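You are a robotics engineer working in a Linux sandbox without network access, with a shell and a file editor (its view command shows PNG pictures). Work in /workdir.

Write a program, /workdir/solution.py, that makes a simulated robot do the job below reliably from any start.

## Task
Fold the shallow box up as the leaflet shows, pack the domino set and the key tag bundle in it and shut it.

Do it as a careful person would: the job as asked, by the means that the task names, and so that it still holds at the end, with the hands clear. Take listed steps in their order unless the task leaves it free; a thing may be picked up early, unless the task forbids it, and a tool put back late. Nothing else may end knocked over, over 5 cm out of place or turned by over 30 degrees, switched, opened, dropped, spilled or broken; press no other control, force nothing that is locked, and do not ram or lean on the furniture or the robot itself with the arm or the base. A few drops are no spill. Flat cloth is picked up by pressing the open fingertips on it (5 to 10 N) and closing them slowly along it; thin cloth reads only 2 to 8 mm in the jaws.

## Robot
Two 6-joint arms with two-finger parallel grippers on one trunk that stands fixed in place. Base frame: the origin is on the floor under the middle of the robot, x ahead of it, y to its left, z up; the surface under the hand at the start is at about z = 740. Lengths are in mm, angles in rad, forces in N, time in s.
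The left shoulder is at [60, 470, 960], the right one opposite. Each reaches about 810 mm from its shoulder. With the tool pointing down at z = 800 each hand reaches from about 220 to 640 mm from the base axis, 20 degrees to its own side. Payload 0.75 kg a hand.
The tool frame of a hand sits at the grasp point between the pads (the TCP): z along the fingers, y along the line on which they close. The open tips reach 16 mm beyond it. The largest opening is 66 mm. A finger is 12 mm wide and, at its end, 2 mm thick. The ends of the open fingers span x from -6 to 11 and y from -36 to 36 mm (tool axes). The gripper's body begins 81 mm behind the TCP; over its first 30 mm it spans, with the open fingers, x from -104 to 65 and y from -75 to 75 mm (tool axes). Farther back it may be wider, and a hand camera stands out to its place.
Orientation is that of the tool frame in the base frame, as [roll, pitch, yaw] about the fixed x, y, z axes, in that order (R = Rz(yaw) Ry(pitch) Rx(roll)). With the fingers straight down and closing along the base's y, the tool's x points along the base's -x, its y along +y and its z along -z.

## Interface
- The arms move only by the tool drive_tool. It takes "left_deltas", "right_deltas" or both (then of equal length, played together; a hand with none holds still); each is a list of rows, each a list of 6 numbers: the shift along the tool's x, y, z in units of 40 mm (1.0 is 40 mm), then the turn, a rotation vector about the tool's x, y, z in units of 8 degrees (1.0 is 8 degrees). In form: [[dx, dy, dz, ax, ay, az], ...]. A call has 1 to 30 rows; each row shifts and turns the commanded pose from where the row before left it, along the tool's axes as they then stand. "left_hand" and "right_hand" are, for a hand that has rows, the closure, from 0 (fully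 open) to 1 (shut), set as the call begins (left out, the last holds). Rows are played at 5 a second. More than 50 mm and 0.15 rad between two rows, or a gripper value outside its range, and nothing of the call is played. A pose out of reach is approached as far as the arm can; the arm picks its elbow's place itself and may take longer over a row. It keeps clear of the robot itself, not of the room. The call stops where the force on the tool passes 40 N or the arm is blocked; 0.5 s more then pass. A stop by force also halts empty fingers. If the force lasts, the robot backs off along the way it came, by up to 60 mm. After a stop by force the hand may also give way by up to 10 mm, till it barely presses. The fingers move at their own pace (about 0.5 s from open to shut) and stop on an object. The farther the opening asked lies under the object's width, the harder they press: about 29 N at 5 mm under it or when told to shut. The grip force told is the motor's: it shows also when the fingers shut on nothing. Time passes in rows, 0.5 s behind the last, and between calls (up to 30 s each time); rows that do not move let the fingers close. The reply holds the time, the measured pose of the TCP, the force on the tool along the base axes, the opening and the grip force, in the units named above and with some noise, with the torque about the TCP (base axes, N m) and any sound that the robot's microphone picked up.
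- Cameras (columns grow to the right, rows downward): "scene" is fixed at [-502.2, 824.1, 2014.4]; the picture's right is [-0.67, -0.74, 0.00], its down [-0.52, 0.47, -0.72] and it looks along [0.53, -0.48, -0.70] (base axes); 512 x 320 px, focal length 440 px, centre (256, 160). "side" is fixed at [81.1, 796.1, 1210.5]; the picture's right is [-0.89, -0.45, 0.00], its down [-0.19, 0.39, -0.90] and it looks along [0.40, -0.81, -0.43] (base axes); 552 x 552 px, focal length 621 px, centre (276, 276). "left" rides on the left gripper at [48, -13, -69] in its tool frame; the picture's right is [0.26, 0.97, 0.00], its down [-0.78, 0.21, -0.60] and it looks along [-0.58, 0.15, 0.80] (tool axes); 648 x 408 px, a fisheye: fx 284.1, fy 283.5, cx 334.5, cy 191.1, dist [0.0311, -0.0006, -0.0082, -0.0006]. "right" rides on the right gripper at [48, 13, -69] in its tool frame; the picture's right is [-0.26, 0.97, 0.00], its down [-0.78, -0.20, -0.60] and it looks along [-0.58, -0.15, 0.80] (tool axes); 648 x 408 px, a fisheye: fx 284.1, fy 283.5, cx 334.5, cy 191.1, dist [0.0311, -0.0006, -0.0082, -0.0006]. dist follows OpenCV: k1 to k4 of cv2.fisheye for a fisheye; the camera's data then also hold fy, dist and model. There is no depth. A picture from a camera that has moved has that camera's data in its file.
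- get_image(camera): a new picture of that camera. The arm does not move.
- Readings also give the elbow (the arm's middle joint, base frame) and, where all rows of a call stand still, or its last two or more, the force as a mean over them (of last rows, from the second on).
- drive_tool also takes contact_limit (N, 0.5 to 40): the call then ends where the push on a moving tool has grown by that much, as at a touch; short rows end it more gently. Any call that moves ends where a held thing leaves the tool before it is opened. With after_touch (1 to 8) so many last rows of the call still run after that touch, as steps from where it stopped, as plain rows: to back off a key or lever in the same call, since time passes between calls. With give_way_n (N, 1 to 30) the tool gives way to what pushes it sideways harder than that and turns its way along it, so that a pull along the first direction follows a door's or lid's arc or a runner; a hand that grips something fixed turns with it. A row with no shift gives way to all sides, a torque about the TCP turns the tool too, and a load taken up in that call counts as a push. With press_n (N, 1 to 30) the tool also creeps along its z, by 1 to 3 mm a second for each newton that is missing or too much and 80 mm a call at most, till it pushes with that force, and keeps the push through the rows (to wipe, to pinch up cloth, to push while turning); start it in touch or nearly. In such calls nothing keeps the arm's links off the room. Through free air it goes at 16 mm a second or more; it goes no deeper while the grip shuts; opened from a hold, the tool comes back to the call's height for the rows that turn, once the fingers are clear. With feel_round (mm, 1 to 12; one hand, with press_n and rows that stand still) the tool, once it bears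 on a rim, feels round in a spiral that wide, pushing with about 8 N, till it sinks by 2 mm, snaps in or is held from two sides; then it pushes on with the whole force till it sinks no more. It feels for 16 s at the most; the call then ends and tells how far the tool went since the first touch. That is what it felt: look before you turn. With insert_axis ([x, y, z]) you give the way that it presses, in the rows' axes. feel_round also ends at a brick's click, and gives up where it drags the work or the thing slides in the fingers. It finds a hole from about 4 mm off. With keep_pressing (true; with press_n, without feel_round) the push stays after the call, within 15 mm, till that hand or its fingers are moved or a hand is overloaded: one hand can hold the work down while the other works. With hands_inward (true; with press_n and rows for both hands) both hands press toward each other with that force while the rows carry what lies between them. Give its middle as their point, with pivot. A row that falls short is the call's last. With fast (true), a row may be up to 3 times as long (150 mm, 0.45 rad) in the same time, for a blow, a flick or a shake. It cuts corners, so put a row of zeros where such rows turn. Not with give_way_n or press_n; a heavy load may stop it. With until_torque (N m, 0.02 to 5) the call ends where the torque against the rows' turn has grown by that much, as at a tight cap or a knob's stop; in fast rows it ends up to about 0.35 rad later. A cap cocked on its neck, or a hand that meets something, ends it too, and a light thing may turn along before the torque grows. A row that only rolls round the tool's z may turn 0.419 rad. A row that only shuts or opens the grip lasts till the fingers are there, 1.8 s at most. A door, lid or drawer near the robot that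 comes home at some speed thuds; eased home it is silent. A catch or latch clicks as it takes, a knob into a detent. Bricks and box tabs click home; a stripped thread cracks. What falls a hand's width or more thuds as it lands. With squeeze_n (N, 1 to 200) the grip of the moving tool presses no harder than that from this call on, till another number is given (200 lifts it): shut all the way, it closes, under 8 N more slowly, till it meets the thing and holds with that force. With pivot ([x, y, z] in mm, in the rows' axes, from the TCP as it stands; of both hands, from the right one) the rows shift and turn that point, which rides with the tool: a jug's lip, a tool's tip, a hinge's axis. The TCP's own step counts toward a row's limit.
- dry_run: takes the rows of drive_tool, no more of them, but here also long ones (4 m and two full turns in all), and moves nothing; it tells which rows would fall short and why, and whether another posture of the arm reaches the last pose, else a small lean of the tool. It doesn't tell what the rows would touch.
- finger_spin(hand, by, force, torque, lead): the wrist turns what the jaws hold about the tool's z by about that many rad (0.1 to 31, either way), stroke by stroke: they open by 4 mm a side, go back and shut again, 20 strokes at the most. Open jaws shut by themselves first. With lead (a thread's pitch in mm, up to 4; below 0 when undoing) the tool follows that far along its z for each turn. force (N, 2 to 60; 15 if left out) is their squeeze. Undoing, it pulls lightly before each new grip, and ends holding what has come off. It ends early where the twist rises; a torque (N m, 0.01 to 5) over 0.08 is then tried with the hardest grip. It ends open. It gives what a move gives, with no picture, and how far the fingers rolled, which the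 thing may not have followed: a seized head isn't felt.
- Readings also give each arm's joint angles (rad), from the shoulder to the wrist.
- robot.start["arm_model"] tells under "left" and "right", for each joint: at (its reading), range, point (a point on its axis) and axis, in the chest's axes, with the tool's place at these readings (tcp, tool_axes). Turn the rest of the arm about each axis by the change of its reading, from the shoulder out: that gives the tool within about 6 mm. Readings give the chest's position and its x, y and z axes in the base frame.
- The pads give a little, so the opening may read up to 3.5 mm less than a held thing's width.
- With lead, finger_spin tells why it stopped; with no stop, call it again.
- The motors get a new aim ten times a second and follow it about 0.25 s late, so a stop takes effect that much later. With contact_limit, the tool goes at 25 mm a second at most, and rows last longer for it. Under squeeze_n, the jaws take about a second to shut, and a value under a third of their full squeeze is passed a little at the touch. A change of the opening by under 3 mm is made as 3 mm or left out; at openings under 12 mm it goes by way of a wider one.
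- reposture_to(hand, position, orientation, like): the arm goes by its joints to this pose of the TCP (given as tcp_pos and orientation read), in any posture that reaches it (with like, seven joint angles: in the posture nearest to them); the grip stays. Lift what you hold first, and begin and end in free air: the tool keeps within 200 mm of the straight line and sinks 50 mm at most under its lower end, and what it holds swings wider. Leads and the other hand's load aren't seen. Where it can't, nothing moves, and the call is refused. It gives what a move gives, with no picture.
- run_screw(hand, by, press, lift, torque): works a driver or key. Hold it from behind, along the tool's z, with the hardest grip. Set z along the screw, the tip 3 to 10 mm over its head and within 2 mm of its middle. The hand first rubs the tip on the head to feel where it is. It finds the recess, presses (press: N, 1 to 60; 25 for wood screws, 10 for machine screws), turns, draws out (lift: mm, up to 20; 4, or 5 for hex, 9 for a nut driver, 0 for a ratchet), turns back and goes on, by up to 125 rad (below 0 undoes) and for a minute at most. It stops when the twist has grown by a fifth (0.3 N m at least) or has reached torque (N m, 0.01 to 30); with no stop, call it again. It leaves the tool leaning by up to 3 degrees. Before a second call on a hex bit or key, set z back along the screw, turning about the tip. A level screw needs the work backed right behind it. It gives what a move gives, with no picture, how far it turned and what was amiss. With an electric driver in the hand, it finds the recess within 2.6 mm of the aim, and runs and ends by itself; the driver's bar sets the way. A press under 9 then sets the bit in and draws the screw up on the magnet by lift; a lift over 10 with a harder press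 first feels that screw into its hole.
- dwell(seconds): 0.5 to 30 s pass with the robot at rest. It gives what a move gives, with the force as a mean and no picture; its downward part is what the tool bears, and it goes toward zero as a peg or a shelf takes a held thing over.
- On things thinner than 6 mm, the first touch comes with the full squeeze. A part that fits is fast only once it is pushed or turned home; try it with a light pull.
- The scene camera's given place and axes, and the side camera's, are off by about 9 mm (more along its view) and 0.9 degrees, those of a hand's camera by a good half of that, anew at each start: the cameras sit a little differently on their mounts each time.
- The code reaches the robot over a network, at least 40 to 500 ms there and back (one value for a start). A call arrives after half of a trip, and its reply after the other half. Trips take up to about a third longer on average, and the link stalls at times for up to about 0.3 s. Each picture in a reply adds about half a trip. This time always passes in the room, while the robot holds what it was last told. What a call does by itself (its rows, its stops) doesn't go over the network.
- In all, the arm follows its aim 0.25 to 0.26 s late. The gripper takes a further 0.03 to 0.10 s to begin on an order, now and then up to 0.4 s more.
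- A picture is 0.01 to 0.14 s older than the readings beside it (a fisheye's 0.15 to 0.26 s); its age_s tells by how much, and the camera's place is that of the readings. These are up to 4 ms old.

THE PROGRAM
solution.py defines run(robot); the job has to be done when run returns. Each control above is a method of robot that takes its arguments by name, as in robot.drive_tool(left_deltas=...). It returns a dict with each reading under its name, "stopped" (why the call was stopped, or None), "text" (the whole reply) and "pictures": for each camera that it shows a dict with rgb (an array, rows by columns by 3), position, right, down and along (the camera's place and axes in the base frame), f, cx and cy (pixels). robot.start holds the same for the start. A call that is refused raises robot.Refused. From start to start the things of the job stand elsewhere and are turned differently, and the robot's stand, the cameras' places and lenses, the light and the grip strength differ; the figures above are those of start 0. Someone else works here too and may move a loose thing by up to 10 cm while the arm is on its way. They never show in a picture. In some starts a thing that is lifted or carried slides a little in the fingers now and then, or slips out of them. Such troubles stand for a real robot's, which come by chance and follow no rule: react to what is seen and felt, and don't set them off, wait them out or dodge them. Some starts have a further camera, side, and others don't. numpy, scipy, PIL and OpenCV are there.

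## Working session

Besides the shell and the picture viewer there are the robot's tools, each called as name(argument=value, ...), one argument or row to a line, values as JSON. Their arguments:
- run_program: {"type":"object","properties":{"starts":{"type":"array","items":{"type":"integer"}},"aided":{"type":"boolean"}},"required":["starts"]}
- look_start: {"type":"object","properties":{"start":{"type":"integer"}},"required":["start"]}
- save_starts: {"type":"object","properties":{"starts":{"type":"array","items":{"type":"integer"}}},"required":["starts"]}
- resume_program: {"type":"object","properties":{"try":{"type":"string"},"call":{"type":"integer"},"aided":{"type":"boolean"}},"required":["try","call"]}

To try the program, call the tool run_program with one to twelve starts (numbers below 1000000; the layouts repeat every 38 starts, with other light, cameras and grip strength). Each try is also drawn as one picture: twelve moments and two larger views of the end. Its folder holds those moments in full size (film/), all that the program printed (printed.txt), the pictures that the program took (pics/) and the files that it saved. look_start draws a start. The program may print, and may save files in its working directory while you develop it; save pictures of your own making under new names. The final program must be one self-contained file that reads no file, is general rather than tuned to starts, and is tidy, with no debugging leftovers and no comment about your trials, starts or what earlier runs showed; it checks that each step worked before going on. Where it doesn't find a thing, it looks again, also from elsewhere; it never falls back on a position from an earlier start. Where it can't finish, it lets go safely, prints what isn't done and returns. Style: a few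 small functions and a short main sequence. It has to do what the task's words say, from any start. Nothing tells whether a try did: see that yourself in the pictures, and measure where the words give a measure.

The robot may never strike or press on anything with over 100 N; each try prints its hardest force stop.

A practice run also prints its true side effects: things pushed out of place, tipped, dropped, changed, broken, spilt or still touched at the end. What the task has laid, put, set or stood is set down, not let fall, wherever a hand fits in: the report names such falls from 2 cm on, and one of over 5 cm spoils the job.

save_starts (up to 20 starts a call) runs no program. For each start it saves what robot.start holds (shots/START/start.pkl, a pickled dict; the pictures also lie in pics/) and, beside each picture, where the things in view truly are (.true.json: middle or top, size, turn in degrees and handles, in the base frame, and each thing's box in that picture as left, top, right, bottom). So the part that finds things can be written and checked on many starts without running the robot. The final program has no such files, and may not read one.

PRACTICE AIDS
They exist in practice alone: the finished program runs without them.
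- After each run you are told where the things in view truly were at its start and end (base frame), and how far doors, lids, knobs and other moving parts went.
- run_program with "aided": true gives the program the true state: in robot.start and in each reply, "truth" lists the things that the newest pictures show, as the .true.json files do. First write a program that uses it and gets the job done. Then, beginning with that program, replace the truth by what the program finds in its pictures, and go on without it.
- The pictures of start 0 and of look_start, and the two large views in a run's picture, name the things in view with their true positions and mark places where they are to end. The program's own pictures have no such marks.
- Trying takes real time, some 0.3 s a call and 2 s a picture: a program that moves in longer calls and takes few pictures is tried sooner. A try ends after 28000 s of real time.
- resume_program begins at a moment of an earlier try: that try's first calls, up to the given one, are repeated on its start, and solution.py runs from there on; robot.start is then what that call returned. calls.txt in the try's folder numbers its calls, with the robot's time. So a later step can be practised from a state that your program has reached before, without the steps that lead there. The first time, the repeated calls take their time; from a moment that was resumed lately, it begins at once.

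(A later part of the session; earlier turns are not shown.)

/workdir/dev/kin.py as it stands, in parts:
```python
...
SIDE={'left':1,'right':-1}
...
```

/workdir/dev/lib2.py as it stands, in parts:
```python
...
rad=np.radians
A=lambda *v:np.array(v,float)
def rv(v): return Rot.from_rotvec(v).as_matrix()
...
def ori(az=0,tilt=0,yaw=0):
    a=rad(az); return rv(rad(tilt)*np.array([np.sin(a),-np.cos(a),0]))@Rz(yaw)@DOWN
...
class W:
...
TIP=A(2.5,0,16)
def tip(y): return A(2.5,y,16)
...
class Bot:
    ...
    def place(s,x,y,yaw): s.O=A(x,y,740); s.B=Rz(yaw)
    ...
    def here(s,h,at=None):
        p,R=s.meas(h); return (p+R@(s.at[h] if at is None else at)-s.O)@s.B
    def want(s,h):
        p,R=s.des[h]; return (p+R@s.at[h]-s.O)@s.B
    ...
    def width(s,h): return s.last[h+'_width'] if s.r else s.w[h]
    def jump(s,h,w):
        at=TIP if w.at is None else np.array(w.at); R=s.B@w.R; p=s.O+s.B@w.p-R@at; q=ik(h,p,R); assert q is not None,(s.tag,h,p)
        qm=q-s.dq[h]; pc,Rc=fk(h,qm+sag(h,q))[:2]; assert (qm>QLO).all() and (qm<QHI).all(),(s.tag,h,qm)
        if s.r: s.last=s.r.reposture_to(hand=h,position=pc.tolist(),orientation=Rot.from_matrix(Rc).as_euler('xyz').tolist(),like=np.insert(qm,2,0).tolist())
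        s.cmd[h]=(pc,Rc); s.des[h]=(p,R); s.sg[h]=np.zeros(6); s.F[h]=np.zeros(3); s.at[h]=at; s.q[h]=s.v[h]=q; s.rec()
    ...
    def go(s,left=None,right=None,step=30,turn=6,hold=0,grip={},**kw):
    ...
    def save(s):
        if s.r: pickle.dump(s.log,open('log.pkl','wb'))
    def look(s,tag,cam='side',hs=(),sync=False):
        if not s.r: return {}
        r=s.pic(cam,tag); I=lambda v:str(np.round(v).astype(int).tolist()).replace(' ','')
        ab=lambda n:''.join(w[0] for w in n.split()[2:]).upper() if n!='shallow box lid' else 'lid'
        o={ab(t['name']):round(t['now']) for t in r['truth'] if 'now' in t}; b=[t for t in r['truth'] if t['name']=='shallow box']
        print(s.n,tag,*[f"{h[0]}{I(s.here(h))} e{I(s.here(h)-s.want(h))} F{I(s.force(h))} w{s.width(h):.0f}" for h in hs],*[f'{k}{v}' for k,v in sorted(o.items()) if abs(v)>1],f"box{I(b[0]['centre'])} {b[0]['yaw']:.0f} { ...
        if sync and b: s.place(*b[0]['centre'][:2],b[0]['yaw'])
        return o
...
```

```bash
cd /workdir && cat dev/kin.py dev/lib2.py dev/e15.py && ls runs | tail -5
```

```text
import numpy as np
from scipy.spatial.transform import Rotation as Rot
SIDE={'left':1,'right':-1}
UPPER,FORE,HAND,BEND=305.9,300.,199.8,0.1974
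QLO=np.array([-3.05,-1.81,0.035,-3.05,-1.83,-3.05]); QHI=np.array([3.05,1.22,3.1,3.05,2.19,3.05])
def rot(i,a):
    c,s=np.cos(a),np.sin(a); R=np.eye(3); j,k=(i+1)%3,(i+2)%3
    R[j,j]=R[k,k]=c; R[k,j]=s; R[j,k]=-s; return R
TOOL=np.array([[0,0,1.],[0,1,0],[-1,0,0]])
def fk(h,q):
    s=SIDE[h]; o=np.array([60.,470*s,960]); R=rot(2,-s*q[0]); ax=[np.array([0,0,-s*1.]),R[:,1],R[:,1]]
    e=o+R@rot(1,q[1]+BEND)@[0,0,UPPER]; R=R@rot(1,q[1]+q[2]-np.pi/2); w=e+R[:,0]*FORE
    ax.append(-s*R[:,0]); R=R@rot(0,-s*q[3]); ax.append(R[:,1]); R=R@rot(1,q[4]); ax.append(-s*R[:,0]); R=R@rot(0,-s*q[5])
    return w+R[:,0]*HAND,R@TOOL,np.array([o,o,e,w,w,w]),np.array(ax)
def jac(h,q,p=None):
    t,R,o,ax=fk(h,q); return np.r_[np.cross(ax,(t if p is None else p)-o).T,ax.T]
def ik(h,p,R,near=None):
    s=SIDE[h]; w=p-R[:,2]*HAND-[60,470*s,960]; d=np.linalg.norm(w)
    if d>UPPER+FORE-1: return None
    q0=-s*np.arctan2(w[1],w[0]); up=np.pi/2-np.arctan2(w[2],np.hypot(w[0],w[1]))-np.arccos((UPPER**2+d*d-FORE**2)/(2*UPPER*d))
    q1=up-BEND; q2=np.pi-np.arccos((UPPER**2+FORE**2-d*d)/(2*UPPER*FORE))+BEND
    M=(rot(2,-s*q0)@rot(1,q1+q2-np.pi/2)).T@R@TOOL.T
    b=np.arccos(np.clip(M[0,0],-1,1)); a=-s*np.arctan2(M[1,0],-M[2,0]); c=-s*np.arctan2(M[0,1],M[0,2])
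    wr=lambda x:(x+np.pi)%(2*np.pi)-np.pi
    Q=np.array([[q0,q1,q2,a,b,c],[q0,q1,q2,wr(a+np.pi),-b,wr(c+np.pi)]])
    return Q[0] if near is None else Q[np.abs(Q-near).sum(1).argmin()]
def joints(r,h): return np.delete(r[h+'_joint angles'],2)
import numpy as np, pickle, os, time
from scipy.spatial import cKDTree
rad=np.radians
A=lambda *v:np.array(v,float)
def rv(v): return Rot.from_rotvec(v).as_matrix()
def lg(R): return Rot.from_matrix(R).as_rotvec()
def Rz(a): return rv([0,0,rad(a)])
DOWN=np.diag([-1.,1,-1]); U,V,Z=np.eye(3)
def ori(az=0,tilt=0,yaw=0):
    a=rad(az); return rv(rad(tilt)*np.array([np.sin(a),-np.cos(a),0]))@Rz(yaw)@DOWN
KP=np.array([46,300,280,25,200,15]); FRIC=np.array([2.6,12.8,6.5,3.5,3.8,2])/1000
def sag(h,q):
    t,R,o,ax=fk(h,q); lev=lambda j,p:np.cross(p-o[j],[0,0,-1])@ax[j]
    g=lambda j:(0.75*lev(j,o[3]+R[:,2]*90)+(j<3)*0.7*lev(j,(o[2]+o[3])/2)+(j<2)*0.8*lev(j,(o[1]+o[2])/2))*0.0098
    return np.array([0,-.0032*g(1),-.0022*g(2),0,0,0])
class W:
    def __init__(s,p,R=None,at=None,F=(0,0,0)): s.p=np.array(p,float); s.R=R; s.at=at; s.F=np.array(F,float)
TIP=A(2.5,0,16)
def tip(y): return A(2.5,y,16)
_n=np.linspace(0,1,9); _G=np.array([(a,b,c) for a in _n for b in _n for c in _n if (a in(0,1))+(b in(0,1))+(c in(0,1))>=1])
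def _box(*r): r=np.array(r,float); return r[:,0]+_G*(r[:,1]-r[:,0])
_R=np.linspace(0,1,17)
def hull(h,w):
    f=_G[:,2:]; P={}
    fin=_box((-6,11),(0,2),(16,16))*f+(1-f)*_box((-22,23),(0,33),(-64,-64)); fin=np.r_[fin,_box((-20,20),(0,33),(-83,-64))[::3]]+[0,w/2,0]
    return dict(fin=np.r_[fin,fin*[1,-1,1]],rail=np.r_[_box((-20,16),(-75,0),(-100,-81)),_box((-20,16),(0,75),(-100,-81))],d405=_box((-107,-30),(-21,21),(-123,-95)),fish=_box((25,63),A(-10,10)-13*SIDE[h],(-90,-62)),motor=_box((-25,30),(-28,28),(-215,-100)))
def body(h,q,w):
    t,R,o,_=fk(h,q); P={k:t+v@R.T for k,v in hull(h,w).items()}
    P['arm']=np.concatenate([np.linspace(o[2],o[3],25)+d*25 for d in np.r_[np.eye(3),-np.eye(3)]]); return P
class Bot:
    def __init__(s,robot):
        s.r=robot; s.last=robot and robot.start; s.log=[]; s.n=0; s.cmd={}; s.des={}; s.sg={}; s.F={}; s.at={}; s.q={}; s.v={}; s.w={'left':66,'right':66}
        s.dq={'left':rad([.2,.2,-.2,-1.1,.4,-2.6]),'right':rad([0,-.1,0,.7,-.8,-2.7])}; s.O=A(0,0,740); s.B=np.eye(3); s.tag=''; s.fail=0
    KEEP=('cmd','des','sg','F','at','q','v','w','O','B')
    def place(s,x,y,yaw): s.O=A(x,y,740); s.B=Rz(yaw)
    def meas(s,h): return fk(h,joints(s.last,h)+s.dq[h])[:2] if s.r else s.des[h]
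    def here(s,h,at=None):
        p,R=s.meas(h); return (p+R@(s.at[h] if at is None else at)-s.O)@s.B
    def want(s,h):
        p,R=s.des[h]; return (p+R@s.at[h]-s.O)@s.B
    def force(s,h): return np.array(s.last[h+'_force'])@s.B if s.r else A(0,0,0)
    def torque(s,h): return np.array(s.last[h+'_ft_torque'])@s.B if s.r else A(0,0,0)
    def width(s,h): return s.last[h+'_width'] if s.r else s.w[h]
    def jump(s,h,w):
        at=TIP if w.at is None else np.array(w.at); R=s.B@w.R; p=s.O+s.B@w.p-R@at; q=ik(h,p,R); assert q is not None,(s.tag,h,p)
        qm=q-s.dq[h]; pc,Rc=fk(h,qm+sag(h,q))[:2]; assert (qm>QLO).all() and (qm<QHI).all(),(s.tag,h,qm)
        if s.r: s.last=s.r.reposture_to(hand=h,position=pc.tolist(),orientation=Rot.from_matrix(Rc).as_euler('xyz').tolist(),like=np.insert(qm,2,0).tolist())
        s.cmd[h]=(pc,Rc); s.des[h]=(p,R); s.sg[h]=np.zeros(6); s.F[h]=np.zeros(3); s.at[h]=at; s.q[h]=s.v[h]=q; s.rec()
    def check(s,Q):
        n=max(len(v) for v in Q.values()); worst={}
        def note(k,d,lim,x=''):
            if d<lim and d<worst.get(k,(1e9,))[0]: worst[k]=(round(float(d),2 if abs(d)<1 else 0),x)
        for i in sorted({*range(0,n,2),n-1}):
            q={h:Q[h][i] if h in Q else s.q[h] for h in s.q}; P={h:body(h,q[h],s.w[h]) for h in q}
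            for h in Q:
                note(h[0]+' reach',606-np.linalg.norm(np.subtract(*fk(h,q[h])[2][[3,0]])),10); note(h[0]+' joint',min((q[h]-QLO).min(),(QHI-q[h]).min()),.15,q[h].round(1)); note(h[0]+' wrist',abs(q[h][4]),.2)
                for k,X in P[h].items():
                    note(h[0]+' plate',np.maximum(X[:,0]-182,X[:,2]-834).min(),10,k); note(h[0]+' leaflet',(615+.4*(X[:,2]-740)-X[:,0]).min(),0,k)
                    if k!='fin': note(h[0]+' table',X[:,2].min()-743,8,k)
            if len(P)==2 and np.linalg.norm(P['left']['rail'][0]-P['right']['rail'][0])<420:
                for k,X in P['left'].items():
                    T=cKDTree(X)
                    for k2,Y in P['right'].items(): note('hands',T.query(Y,distance_upper_bound=30)[0].min(),15,k+'-'+k2)
        if worst: print('!',s.tag,worst)
    def go(s,left=None,right=None,step=30,turn=6,hold=0,grip={},**kw):
        w={h:(list(v) if isinstance(v,list) else [v]) for h,v in(('left',left),('right',right)) if v is not None}
        m=max(len(v) for v in w.values()); n=np.ones(m,int); seg={}
        for h,v in w.items():
            v+=[v[-1]]*(m-len(v)); (p,R),F,at=s.des[h],s.F[h],s.at[h]; seg[h]=[]
            for i,x in enumerate(v):
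                R1=R if x.R is None else s.B@x.R; at=at if x.at is None else np.array(x.at); a=p+R@at; t=lg(R.T@R1); b=s.O+s.B@x.p
                n[i]=max(n[i],np.ceil(np.linalg.norm(b-a)/step),np.ceil(np.degrees(np.linalg.norm(t))/turn))
                seg[h].append((a,b,R,t,at,F,s.B@x.F)); p,R,F=b-R1@at,R1,s.B@x.F
            s.at[h]=at
        rows={}; Q={}
        for h in w:
            rows[h]=[s.cmd[h]]; q,sg=s.q[h],s.sg[h]; Q[h]=[]
            for (a,b,R0,t,at,F0,F1),k in zip(seg[h],n):
                for f in np.arange(1,k+1)/k:
                    R=R0@rv(t*f); x=a+(b-a)*f; p=x-R@at; F=F0+(F1-F0)*f; q1=ik(h,p,R,q)
                    assert q1 is not None and (q1>QLO).all() and (q1<QHI).all() and abs(q1-q).max()<.6,(s.tag,h,x.round(),R[:,2].round(2),q.round(2),q1)
                    q=q1; v=q+jac(h,q,x)[:3].T@F/1000/KP; sg=np.clip(sg+(v-s.v.get(h,v))/.002,-1,1); s.v[h]=v; Q[h].append(q)
                    rows[h].append(fk(h,v-s.dq[h]+sag(h,q)+sg*FRIC)[:2])
            s.cmd[h]=rows[h][-1]; s.q[h]=q; s.sg[h]=sg; s.des[h]=(p,R); s.F[h]=F
        s.w.update({h:max(g,0) for h,g in grip.items()})
        if not s.r: return s.check(Q)
        D={h:[(R0.T@(p1-p0),lg(R0.T@R1)) for (p0,R0),(p1,R1) in zip(r,r[1:])] for h,r in rows.items()}
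        K=np.max([[np.ceil(max(np.linalg.norm(d)/48,np.linalg.norm(t)/.145,.01)) for d,t in r] for r in D.values()],0).astype(int)
        rows={h:[np.r_[rv(-t*j/k)@d/40/k,np.degrees(t)/8/k].tolist() for (d,t),k in zip(r,K) for j in range(k)]+[[0.]*6]*hold for h,r in D.items()}
        for i in range(0,K.sum()+hold,30):
            a={h+'_deltas':r[i:i+30] for h,r in rows.items()}
            a.update({h+'_hand':1-g/66 for h,g in grip.items()})
            s.last=s.r.drive_tool(**a,**kw)
            assert 'out of reach' not in s.last['text'],s.last['text'][-400:]
            if s.last['stopped']:
                print('STOP',s.n,s.tag,s.last['stopped'][:90]); s.rec(); raise SystemExit
            s.rec()
    def rec(s,**k):
        s.n+=1
        if s.r: s.log.append(dict(n=s.n,**{a:getattr(s,a).copy() for a in s.KEEP},r={k:v for k,v in s.last.items() if k not in('pictures','arm_model')},**k))
    def resume(s,run,n=None):
        L=pickle.load(open(f'/workdir/runs/{run}/log.pkl','rb')); n=n or len(L); l=L[n-1]; s.last=l['r']
        for a in s.KEEP: setattr(s,a,l[a])
        s.log=[{}]*n; s.n=n
    def pic(s,cam,tag=''):
        r=s.r.get_image(camera=cam); s.rec(pic=r['pictures'][cam],cam=cam,tag=tag,truth=r.get('truth')); return r
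    def save(s):
        if s.r: pickle.dump(s.log,open('log.pkl','wb'))
    def look(s,tag,cam='side',hs=(),sync=False):
        if not s.r: return {}
        r=s.pic(cam,tag); I=lambda v:str(np.round(v).astype(int).tolist()).replace(' ','')
        ab=lambda n:''.join(w[0] for w in n.split()[2:]).upper() if n!='shallow box lid' else 'lid'
        o={ab(t['name']):round(t['now']) for t in r['truth'] if 'now' in t}; b=[t for t in r['truth'] if t['name']=='shallow box']
        print(s.n,tag,*[f"{h[0]}{I(s.here(h))} e{I(s.here(h)-s.want(h))} F{I(s.force(h))} w{s.width(h):.0f}" for h in hs],*[f'{k}{v}' for k,v in sorted(o.items()) if abs(v)>1],f"box{I(b[0]['centre'])} {b[0]['yaw']:.0f} {b[0]['tilt']}" if b else '')
        if sync and b: s.place(*b[0]['centre'][:2],b[0]['yaw'])
        return o
np.set_printoptions(suppress=True,formatter={'float':lambda v:f'{v:g}'})
def drag(b,h,x,y,yaw,grab=(0,0),R=None):
    g=A(*grab,0); R=ori(-90*SIDE[h],30,-90*SIDE[h]) if R is None else R
    b.go(**{h:[W(g+[0,0,70],R,TIP),W(g+[0,0,10])]},grip={h:66},turn=8); b.go(**{h:[W(g+[0,0,3]),W(g+[0,0,3],F=[0,0,-10])]},step=4)
    b.place(x,y,yaw); b.go(**{h:W(g+[0,0,3],R,F=[0,0,-10])},step=10,turn=2,hold=1); b.go(**{h:[W(g+[0,0,3]),W(g+[0,0,70])]})
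def run(robot):
    b=Bot(robot); b.place(425,19,-1.3)
    try:
        b.jump('left',W([-50,250,150],ori(-90,20,-90))); b.jump('right',W([0,-100,120],ori(90,30,90)))
        b.tag='drag'; drag(b,'right',400,-85,0,(0,-40)); b.look('dragged',sync=True)
        b.tag='Z'; h='right'; o=U; H=A(76.5,-55,0); a=np.cross(o,Z); R0=ori(0,0,90); sg=np.sign(R0[:,1]@o)
        Rf=lambda f:rv(a*rad(f))@R0
        b.go(right=[W(H+[25,0,60],Rf(-5),TIP),W(H+[25,0,8])],turn=8)
        for f in (-5,-4,-3,-2,-1,0,1,-2):
            b.go(right=W(H+[25,0,1.5],Rf(f),F=[0,0,-22]),step=3,hold=2)
            if robot: print(f,b.here(h,tip(sg*34)).round(1),b.here(h,tip(-sg*34)).round(1),b.force(h).round(),b.torque(h).round(2))
        b.look('down','right',[h])
        b.go(right=W(H+[25,0,1.5],F=[0,0,-25]),grip={h:0},squeeze_n=12,hold=6); b.look('squeezed','right',[h]); w=b.width(h) if robot else 58
        at=tip(-sg*(w/2+1)); p=b.here(h,at); p[2]=3
        for f in (5,12,20,28,36,44):
            b.go(right=W(p,Rf(f),at,F=[0,0,-25]),turn=2); b.look(f'f{f}','right',[h])
        b.go(right=W(p,F=[0,0,-10]),grip={h:66},hold=2); b.go(right=[W(p),W(p+[0,0,60],Rf(20))]); b.look('rest','side')
    finally: b.save()
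if __name__=='__main__': run(None)
023_start0
024_start0
025_start0
025_start18
025_start25
```

View /workdir/start0/pics/000_scene.png

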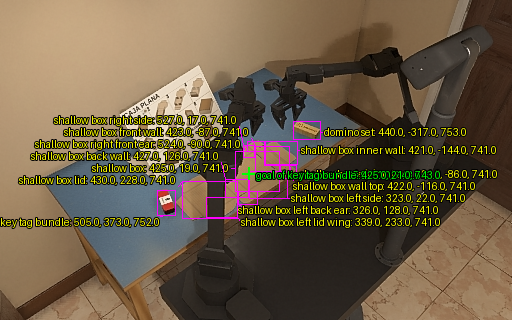

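run_program(
  starts=[0],
  aided=true,
)

```text
start 0: the program ran to its end; ended at 43 s after 34 calls; force stops 0; side effects: none; picture: runs/026_start0/film.png
truly, at the start (base frame, mm): shallow box middle [425.0, 19.0, 741.0], turned -1.0 degrees; domino set middle [440.0, -317.0, 753.0], turned -164.0 degrees; shallow box inside top [425.0, 21.0, 743.0], turned -1.0 degrees; key tag bundle middle [505.0, 373.0, 752.0], turned 163.0 degrees; shallow box left front ear middle [321.0, -86.0, 741.0], turned to -0.0 degrees (shut 90.0, open 0.0); shallow box front wall middle [423.0, -87.0, 741.0], turned to -0.0 degrees (shut 90.0, open 0.0); shallow box wall top middle [422.0, -116.0, 741.0], turned to -0.0 degrees (shut 90.0, open 0.0); shallow box inner wall middle [421.0, -144.0, 741.0], turned to 0.0 degrees (shut 90.0, open 0.0); shallow box left side middle [323.0, 22.0, 741.0], turned to -0.0 degrees (shut 90.0, open 0.0); shallow box right front ear middle [524.0, -90.0, 741.0], turned to -0.0 degrees (shut 90.0, open 0.0); shallow box left back ear middle [326.0, 128.0, 741.0], turned to 0.0 degrees (shut 90.0, open 0.0); shallow box right side middle [527.0, 17.0, 741.0], turned to -0.0 degrees (shut 90.0, open 0.0); shallow box back wall middle [427.0, 126.0, 741.0], turned to -0.0 degrees (shut 90.0, open 0.0); shallow box left lid wing middle [339.0, 233.0, 741.0], turned to 0.0 degrees (shut 90.0, open 0.0); shallow box lid middle [430.0, 228.0, 741.0], turned to 0.0 degrees (shut 90.0, open 0.0); shallow box right back ear middle [529.0, 123.0, 741.0], turned to 0.0 degrees (shut 90.0, open 0.0)
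truly, at the end (base frame, mm): shallow box middle [400.0, -75.0, 741.0], turned -3.0 degrees; domino set middle [440.0, -317.0, 753.0], turned -164.0 degrees; shallow box inside top [401.0, -73.0, 743.0], turned -3.0 degrees; key tag bundle middle [505.0, 373.0, 752.0], turned 163.0 degrees; shallow box right side middle [502.0, -80.0, 746.0], turned to 10.4 degrees (shut 90.0, open 0.0); shallow box right front ear middle [496.0, -187.0, 746.0], turned to 0.0 degrees (shut 90.0, open 0.0); shallow box front wall middle [395.0, -181.0, 742.0], turned to 0.0 degrees (shut 90.0, open 0.0); shallow box wall top middle [393.0, -210.0, 742.0], turned to 0.0 degrees (shut 90.0, open 0.0); shallow box inner wall middle [392.0, -238.0, 742.0], turned to 0.0 degrees (shut 90.0, open 0.0); shallow box lid flap middle [417.0, 230.0, 742.0], turned to 0.0 degrees (shut 90.0, open 0.0); shallow box right back ear middle [507.0, 26.0, 746.0], turned to 0.0 degrees (shut 90.0, open 0.0); shallow box back wall middle [406.0, 32.0, 741.0], turned to 0.0 degrees (shut 90.0, open 0.0); shallow box lid middle [411.0, 133.0, 741.0], turned to -0.0 degrees (shut 90.0, open 0.0); shallow box left lid wing middle [321.0, 141.0, 742.0], turned to 0.0 degrees (shut 90.0, open 0.0); shallow box left side middle [299.0, -69.0, 742.0], turned to 0.0 degrees (shut 90.0, open 0.0); shallow box left front ear middle [293.0, -177.0, 742.0], turned to 0.0 degrees (shut 90.0, open 0.0)
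truly, parts that move: shallow box left front ear turns from 90 (shut) to 0 (open) degrees: -0 at the start, -0 to -0 on the way, 0 at the end; shallow box front wall turns from 90 (shut) to 0 (open) degrees: -0 at the start, -0 to -0 on the way, 0 at the end; shallow box wall top turns from 90 (shut) to 0 (open) degrees: -0 at the start, -0 to -0 on the way, 0 at the end; shallow box inner wall turns from 90 (shut) to 0 (open) degrees: 0 at the start, 0 to 0 on the way, 0 at the end; shallow box left side turns from 90 (shut) to 0 (open) degrees: -0 at the start, -0 to -0 on the way, 0 at the end; shallow box right front ear turns from 90 (shut) to 0 (open) degrees: -0 at the start, -0 to -0 on the way, 0 at the end; shallow box left back ear turns from 90 (shut) to 0 (open) degrees: 0 at the start, 0 to 0 on the way, 0 at the end; shallow box right side turns from 90 (shut) to 0 (open) degrees: -0 at the start, -0 to 26.3 on the way, 10.4 at the end
7 dragged box[401,-73,742] -2 0
-5 [136.2 -56.1 0.7] [68.4 -56.5 5.9] [-4 -3 29] [-0.06 -0.77 -0.11]
-4 [136.1 -57 0.7] [68.3 -56.9 5.2] [-1 1 16] [-0.04 -0.41 -0.08]
-3 [135.8 -57.5 -0.3] [67.9 -57.4 3.1] [1 -1 16] [-0.02 -0.44 -0.09]
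-2 [135.6 -57 0.3] [67.6 -57.1 3] [2 1 16] [-0.01 0.63 0]
-1 [136.1 -57.2 1.9] [68.1 -57.2 3.7] [3 1 17] [-0.04 0.64 0.04]
0 [135.7 -57.6 2.2] [67.7 -57.5 2.8] [1 1 18] [-0.04 0.68 0.06]
1 [136 -57.8 4] [68 -57.8 3] [3 0 17] [-0.07 0.68 0.07]
-2 [135.8 -56.9 0.8] [67.9 -56.9 3.7] [-2 -2 24] [0.03 0.74 0.03]
17 down r[102,-57,2] e[0,-2,1] F[-2,-2,24] w66 box[401,-73,741] -2 0
19 squeezed r[100,-57,2] e[-2,-2,1] F[-1,-2,32] w59 box[402,-73,741] -2 0
21 f5 r[68,-57,3] e[-1,0,0] F[2,2,16] w58 RS9 box[402,-73,741] -2 0
23 f12 r[69,-58,3] e[-1,-1,0] F[3,2,17] w58 RS17 box[402,-73,741] -2 0
25 f20 r[68,-58,4] e[-1,-1,1] F[2,0,18] w57 RS26 box[402,-73,741] -2 0
27 f28 r[57,-57,-6] e[-13,-1,-9] F[-3,-2,13] w18 RS10 box[405,-73,742] -2 0
29 f36 r[55,-58,-13] e[-14,-1,-16] F[3,5,8] w0 RS10 box[408,-74,742] -2 0
31 f44 r[55,-62,-16] e[-15,-5,-19] F[0,2,11] w0 RS10 box[407,-77,742] -2 0
34 rest RS10 box[400,-75,741] -3 0
```

```bash
cd /workdir && cat tools/sheet.py && python tools/sheet.py 026_start0 'sel=[1,2,3,4,5,6,7,8],w=500,nc=3' && ls runs/026_start0 runs/026_start0/pics
```

```text
import sys,pickle,glob,numpy as np
from PIL import Image, ImageDraw
def sheet(run,sel=None,nc=3,w=520,out='v/a.png',crop=None,cams=None):
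    d=sorted(glob.glob(f'runs/{run}*'))[-1]; L=pickle.load(open(d+'/log.pkl','rb'))
    P=[l for l in L if 'pic' in l and (sel is None or l['n'] in sel) and (cams is None or l['cam'] in cams)]
    h=w*408//648; im=Image.new('RGB',(w*nc,h*-(-len(P)//nc)))
    for i,l in enumerate(P):
        a=Image.fromarray(l['pic']['rgb'])
        if l['cam'] in('left','right'): a=a.rotate(180)
        elif l['cam']=='side': a=a.crop(crop or (90,170,490,422))
        a=a.resize((w,h),Image.LANCZOS); ImageDraw.Draw(a).text((3,3),f"{l['n']} {l['tag']}",fill='yellow',font_size=14); im.paste(a,(w*(i%nc),h*(i//nc)))
    im.save(out)
if __name__=='__main__': sheet(sys.argv[1],**eval('dict('+' '.join(sys.argv[2:])+')'))
runs/026_start0:
calls.txt
film
film.png
log.pkl
pics
printed.txt
solution.py

runs/026_start0/pics:
000_left.json
000_left.png
000_right.json
000_right.png
000_scene.json
000_scene.png
000_side.json
000_side.png
009_side.json
009_side.png
021_right.json
021_right.png
023_right.json
023_right.png
026_right.json
026_right.png
028_right.json
028_right.png
030_right.json
030_right.png
033_right.json
033_right.png
035_right.json
035_right.png
037_right.json
037_right.png
041_side.json
041_side.png
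```

View /workdir/runs/026_start0/film.png

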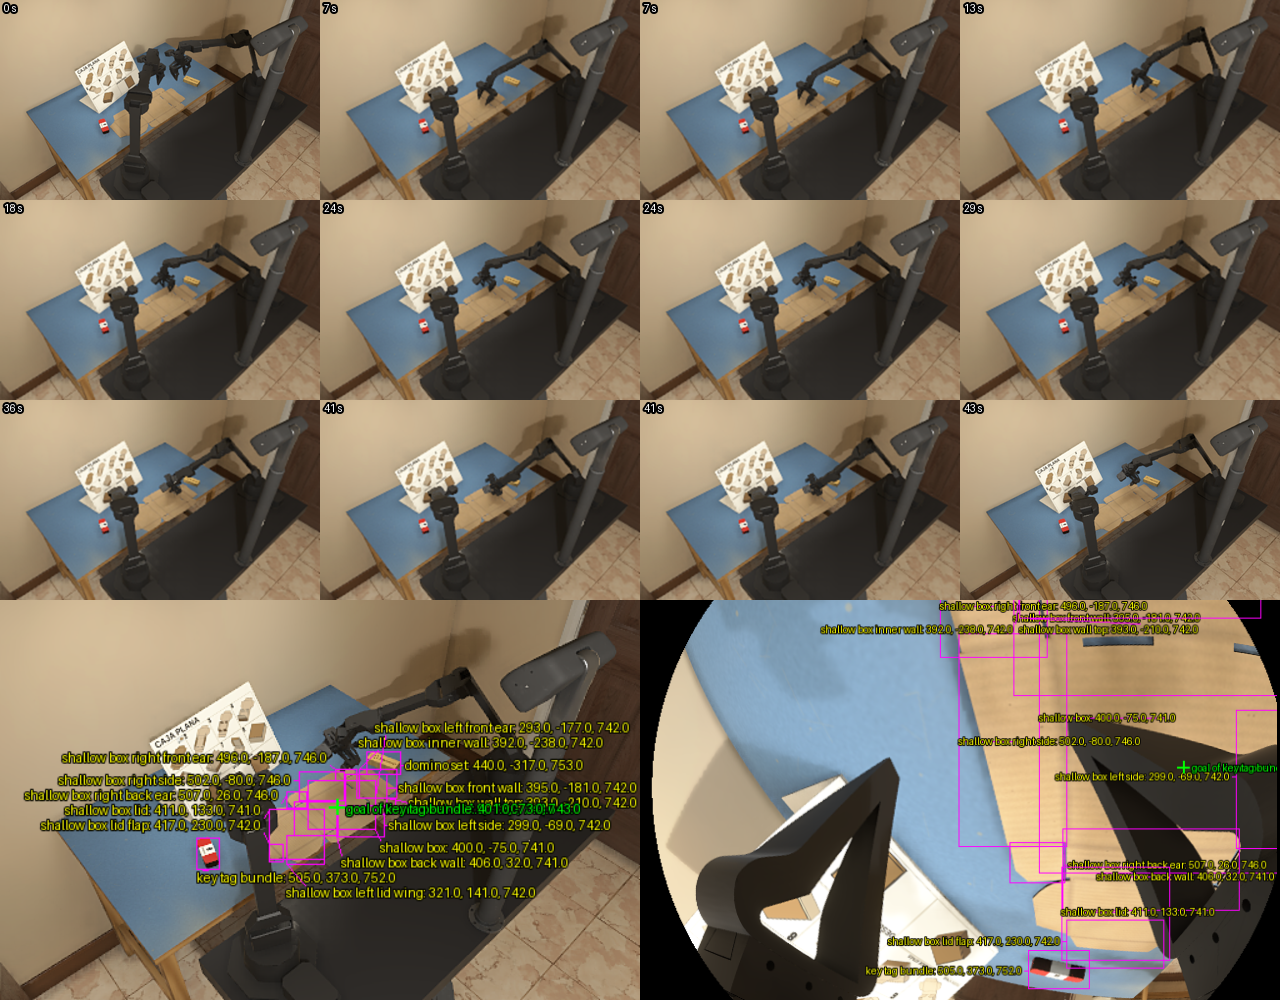

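```bash
cd /workdir && python tools/sheet.py 026_start0 'sel=[17,19,23,25,27,29],w=560,nc=2'
```

```text
(no output)
```

View /workdir/v/a.png

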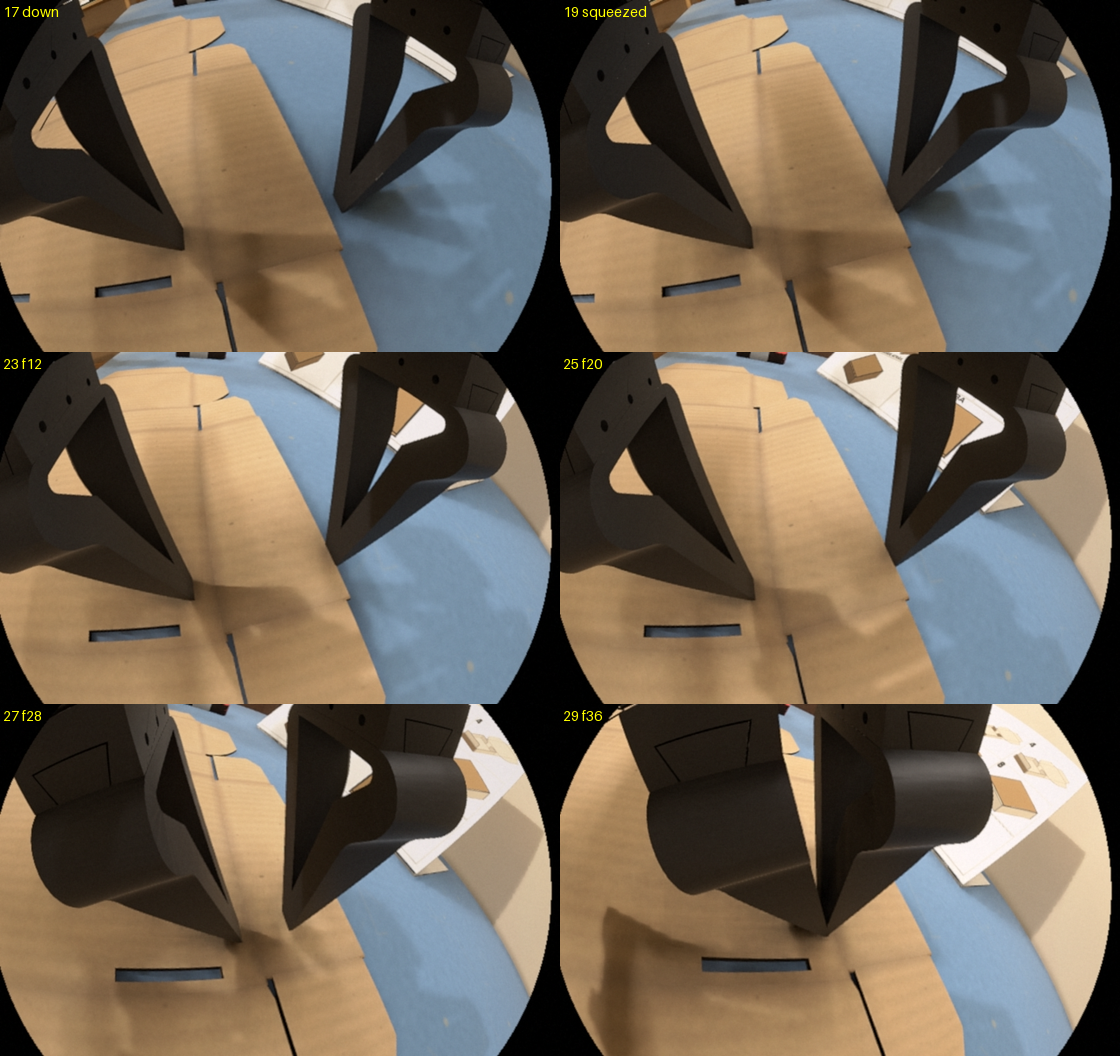

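```bash
cd /workdir
cat > dev/ops1.py <<'E'
def hold(b,h,u,v,az,tilt=35,f=28,yaw=None):
    b.tag='hold'; R=ori(az,tilt,az if yaw is None else yaw); p=A(u,v,3); at=A(-6,0,16)
    b.go(**{h:[W(p+[0,0,75],R,at),W(p+[0,0,8])]},grip={h:0},turn=8,squeeze_n=200); b.go(**{h:[W(p),W(p,F=[0,0,-f])]},step=4,hold=1)
def unhold(b,h,up=70):
    p=b.want(h); b.go(**{h:[W(p),W(p+[0,0,up])]})
class Flap:
    def __init__(s,H,o,L,yaw):
        s.H=A(*H,1.5); s.o=np.array(o,float); s.L=L; s.a=np.cross(o,Z); s.R0=ori(0,0,yaw); s.sg=np.sign(s.R0[:,1]@o)
    def R(s,f): return rv(s.a*rad(f))@s.R0
    def d(s,t): return np.cos(rad(t))*s.o+np.sin(rad(t))*Z
    def pt(s,r,t,n=0): return s.H+r*s.d(t)+n*s.d(t-90)
def prise(b,h,f,turns=(18,42),look=None):
    b.tag='prise'; w0=min(66,f.L+17); p=f.pt(-8,0,-1.5); at=lambda w:tip(-f.sg*(w/2+1)); P=[0,0,-25]
    b.go(**{h:[W(p+[0,0,70],f.R(-2),at(w0)),W(p+[0,0,8])]},grip={h:w0},turn=8,squeeze_n=200); b.go(**{h:[W(p),W(p,F=P)]},step=4,hold=1)
    for t in turns:
        b.go(**{h:W(p,f.R(-2),at(f.L+8),P)},grip={h:0},squeeze_n=12,hold=5); w=b.width(h) if b.r else f.L+8; b.w[h]=w
        if look: b.look('squeezed',look,[h])
        p=b.here(h,at(w)); p[2]=3
        b.go(**{h:W(p,f.R(t),at(w),P)},turn=2.5)
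        if look: b.look(f'turned {t}',look,[h])
        b.go(**{h:[W(p,at=at(w0),F=P),W(p,F=P),W(p,f.R(-2),F=P)]},grip={h:w0},squeeze_n=200,turn=7)
    b.go(**{h:W(p)})
def sweep(b,h,f,t0,t1,tau,w=40,tilt=8,d=14,look=None,marks=()):
    b.tag='sweep'; R=f.R(-tilt); at=tip(f.sg*w/2)
    def at_angle(t):
        if t<90-tilt: return W(f.pt(f.L,t,1.5)+d*R[:,2],R,at,tau/f.L*f.d(t+90)-3*np.cos(rad(t))*f.d(t))
        return W(f.pt(f.L-d,t,1.5),R,at,tau/(f.L-d)*f.d(t+90))
    p=at_angle(t0).p; s=p+8*f.o; s[2]=max(s[2],3)
    b.go(**{h:W(s+[0,0,8],R,tip(f.sg*b.w[h]/2))},step=15); b.go(**{h:[W(s,R,at),W(p)]},grip={h:w},step=8,hold=1)
    T=[t0,*marks,t1]
    for a,c in zip(T,T[1:]):
        b.go(**{h:[at_angle(t) for t in np.linspace(a,c,int((c-a)/6)+2)]},hold=1)
        if look: b.look(f'swept {c}',look,[h])
    b.go(**{h:[W(f.pt(f.L-d,t,1.5)) for t in np.linspace(t1,95,5)]+[W(f.pt(f.L+25,88,8))]})
E
cat > dev/e16.py <<'E'
def drag(b,h,x,y,yaw,grab=(0,0),R=None):
    b.tag='drag'; g=A(*grab,0); R=ori(-90*SIDE[h],30,-90*SIDE[h]) if R is None else R
    b.go(**{h:[W(g+[0,0,70],R,TIP),W(g+[0,0,10])]},grip={h:66},turn=8); b.go(**{h:[W(g+[0,0,3]),W(g+[0,0,3],F=[0,0,-10])]},step=4)
    b.place(x,y,yaw); b.go(**{h:W(g+[0,0,3],R,F=[0,0,-10])},step=10,turn=2,hold=1); b.go(**{h:[W(g+[0,0,3]),W(g+[0,0,70])]})
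def run(robot):
    b=Bot(robot); b.place(425,19,-1.3)
    try:
        b.jump('left',W([-50,250,150],ori(-90,20,-90))); b.jump('right',W([0,-100,120],ori(90,30,90)))
        drag(b,'right',405,-80,0,(0,-40)); b.look('dragged',sync=True)
        b.go(right=W([40,-90,90],ori(0,0,90)))
        hold(b,'left',0,62,-90)
        f=Flap((76.5,-58),U,49.8,90); prise(b,'right',f,look='side'); b.look('rest',sync=False)
        sweep(b,'right',f,26,165,220,look='side',marks=(60,100,135)); b.look('rest')
    finally: b.save()
if __name__=='__main__': run(None)
E
cat dev/kin.py dev/lib2.py dev/ops1.py dev/e16.py > solution.py && python solution.py
```

```text
! prise {'hands': (4.0, 'd405-d405')}
! prise {'hands': (3.0, 'd405-d405')}
! sweep {'r joint': (0.1, array([0.6, 1.1, 0.7, 0.1, 1.4, -1]))}
! sweep {'r joint': (0.14, array([0.6, 1.1, 0.8, 0.1, 1.4, -1]))}
! sweep {'hands': (7.0, 'd405-d405')}
! sweep {'hands': (1.0, 'd405-d405')}
! sweep {'hands': (1.0, 'd405-d405')}
```

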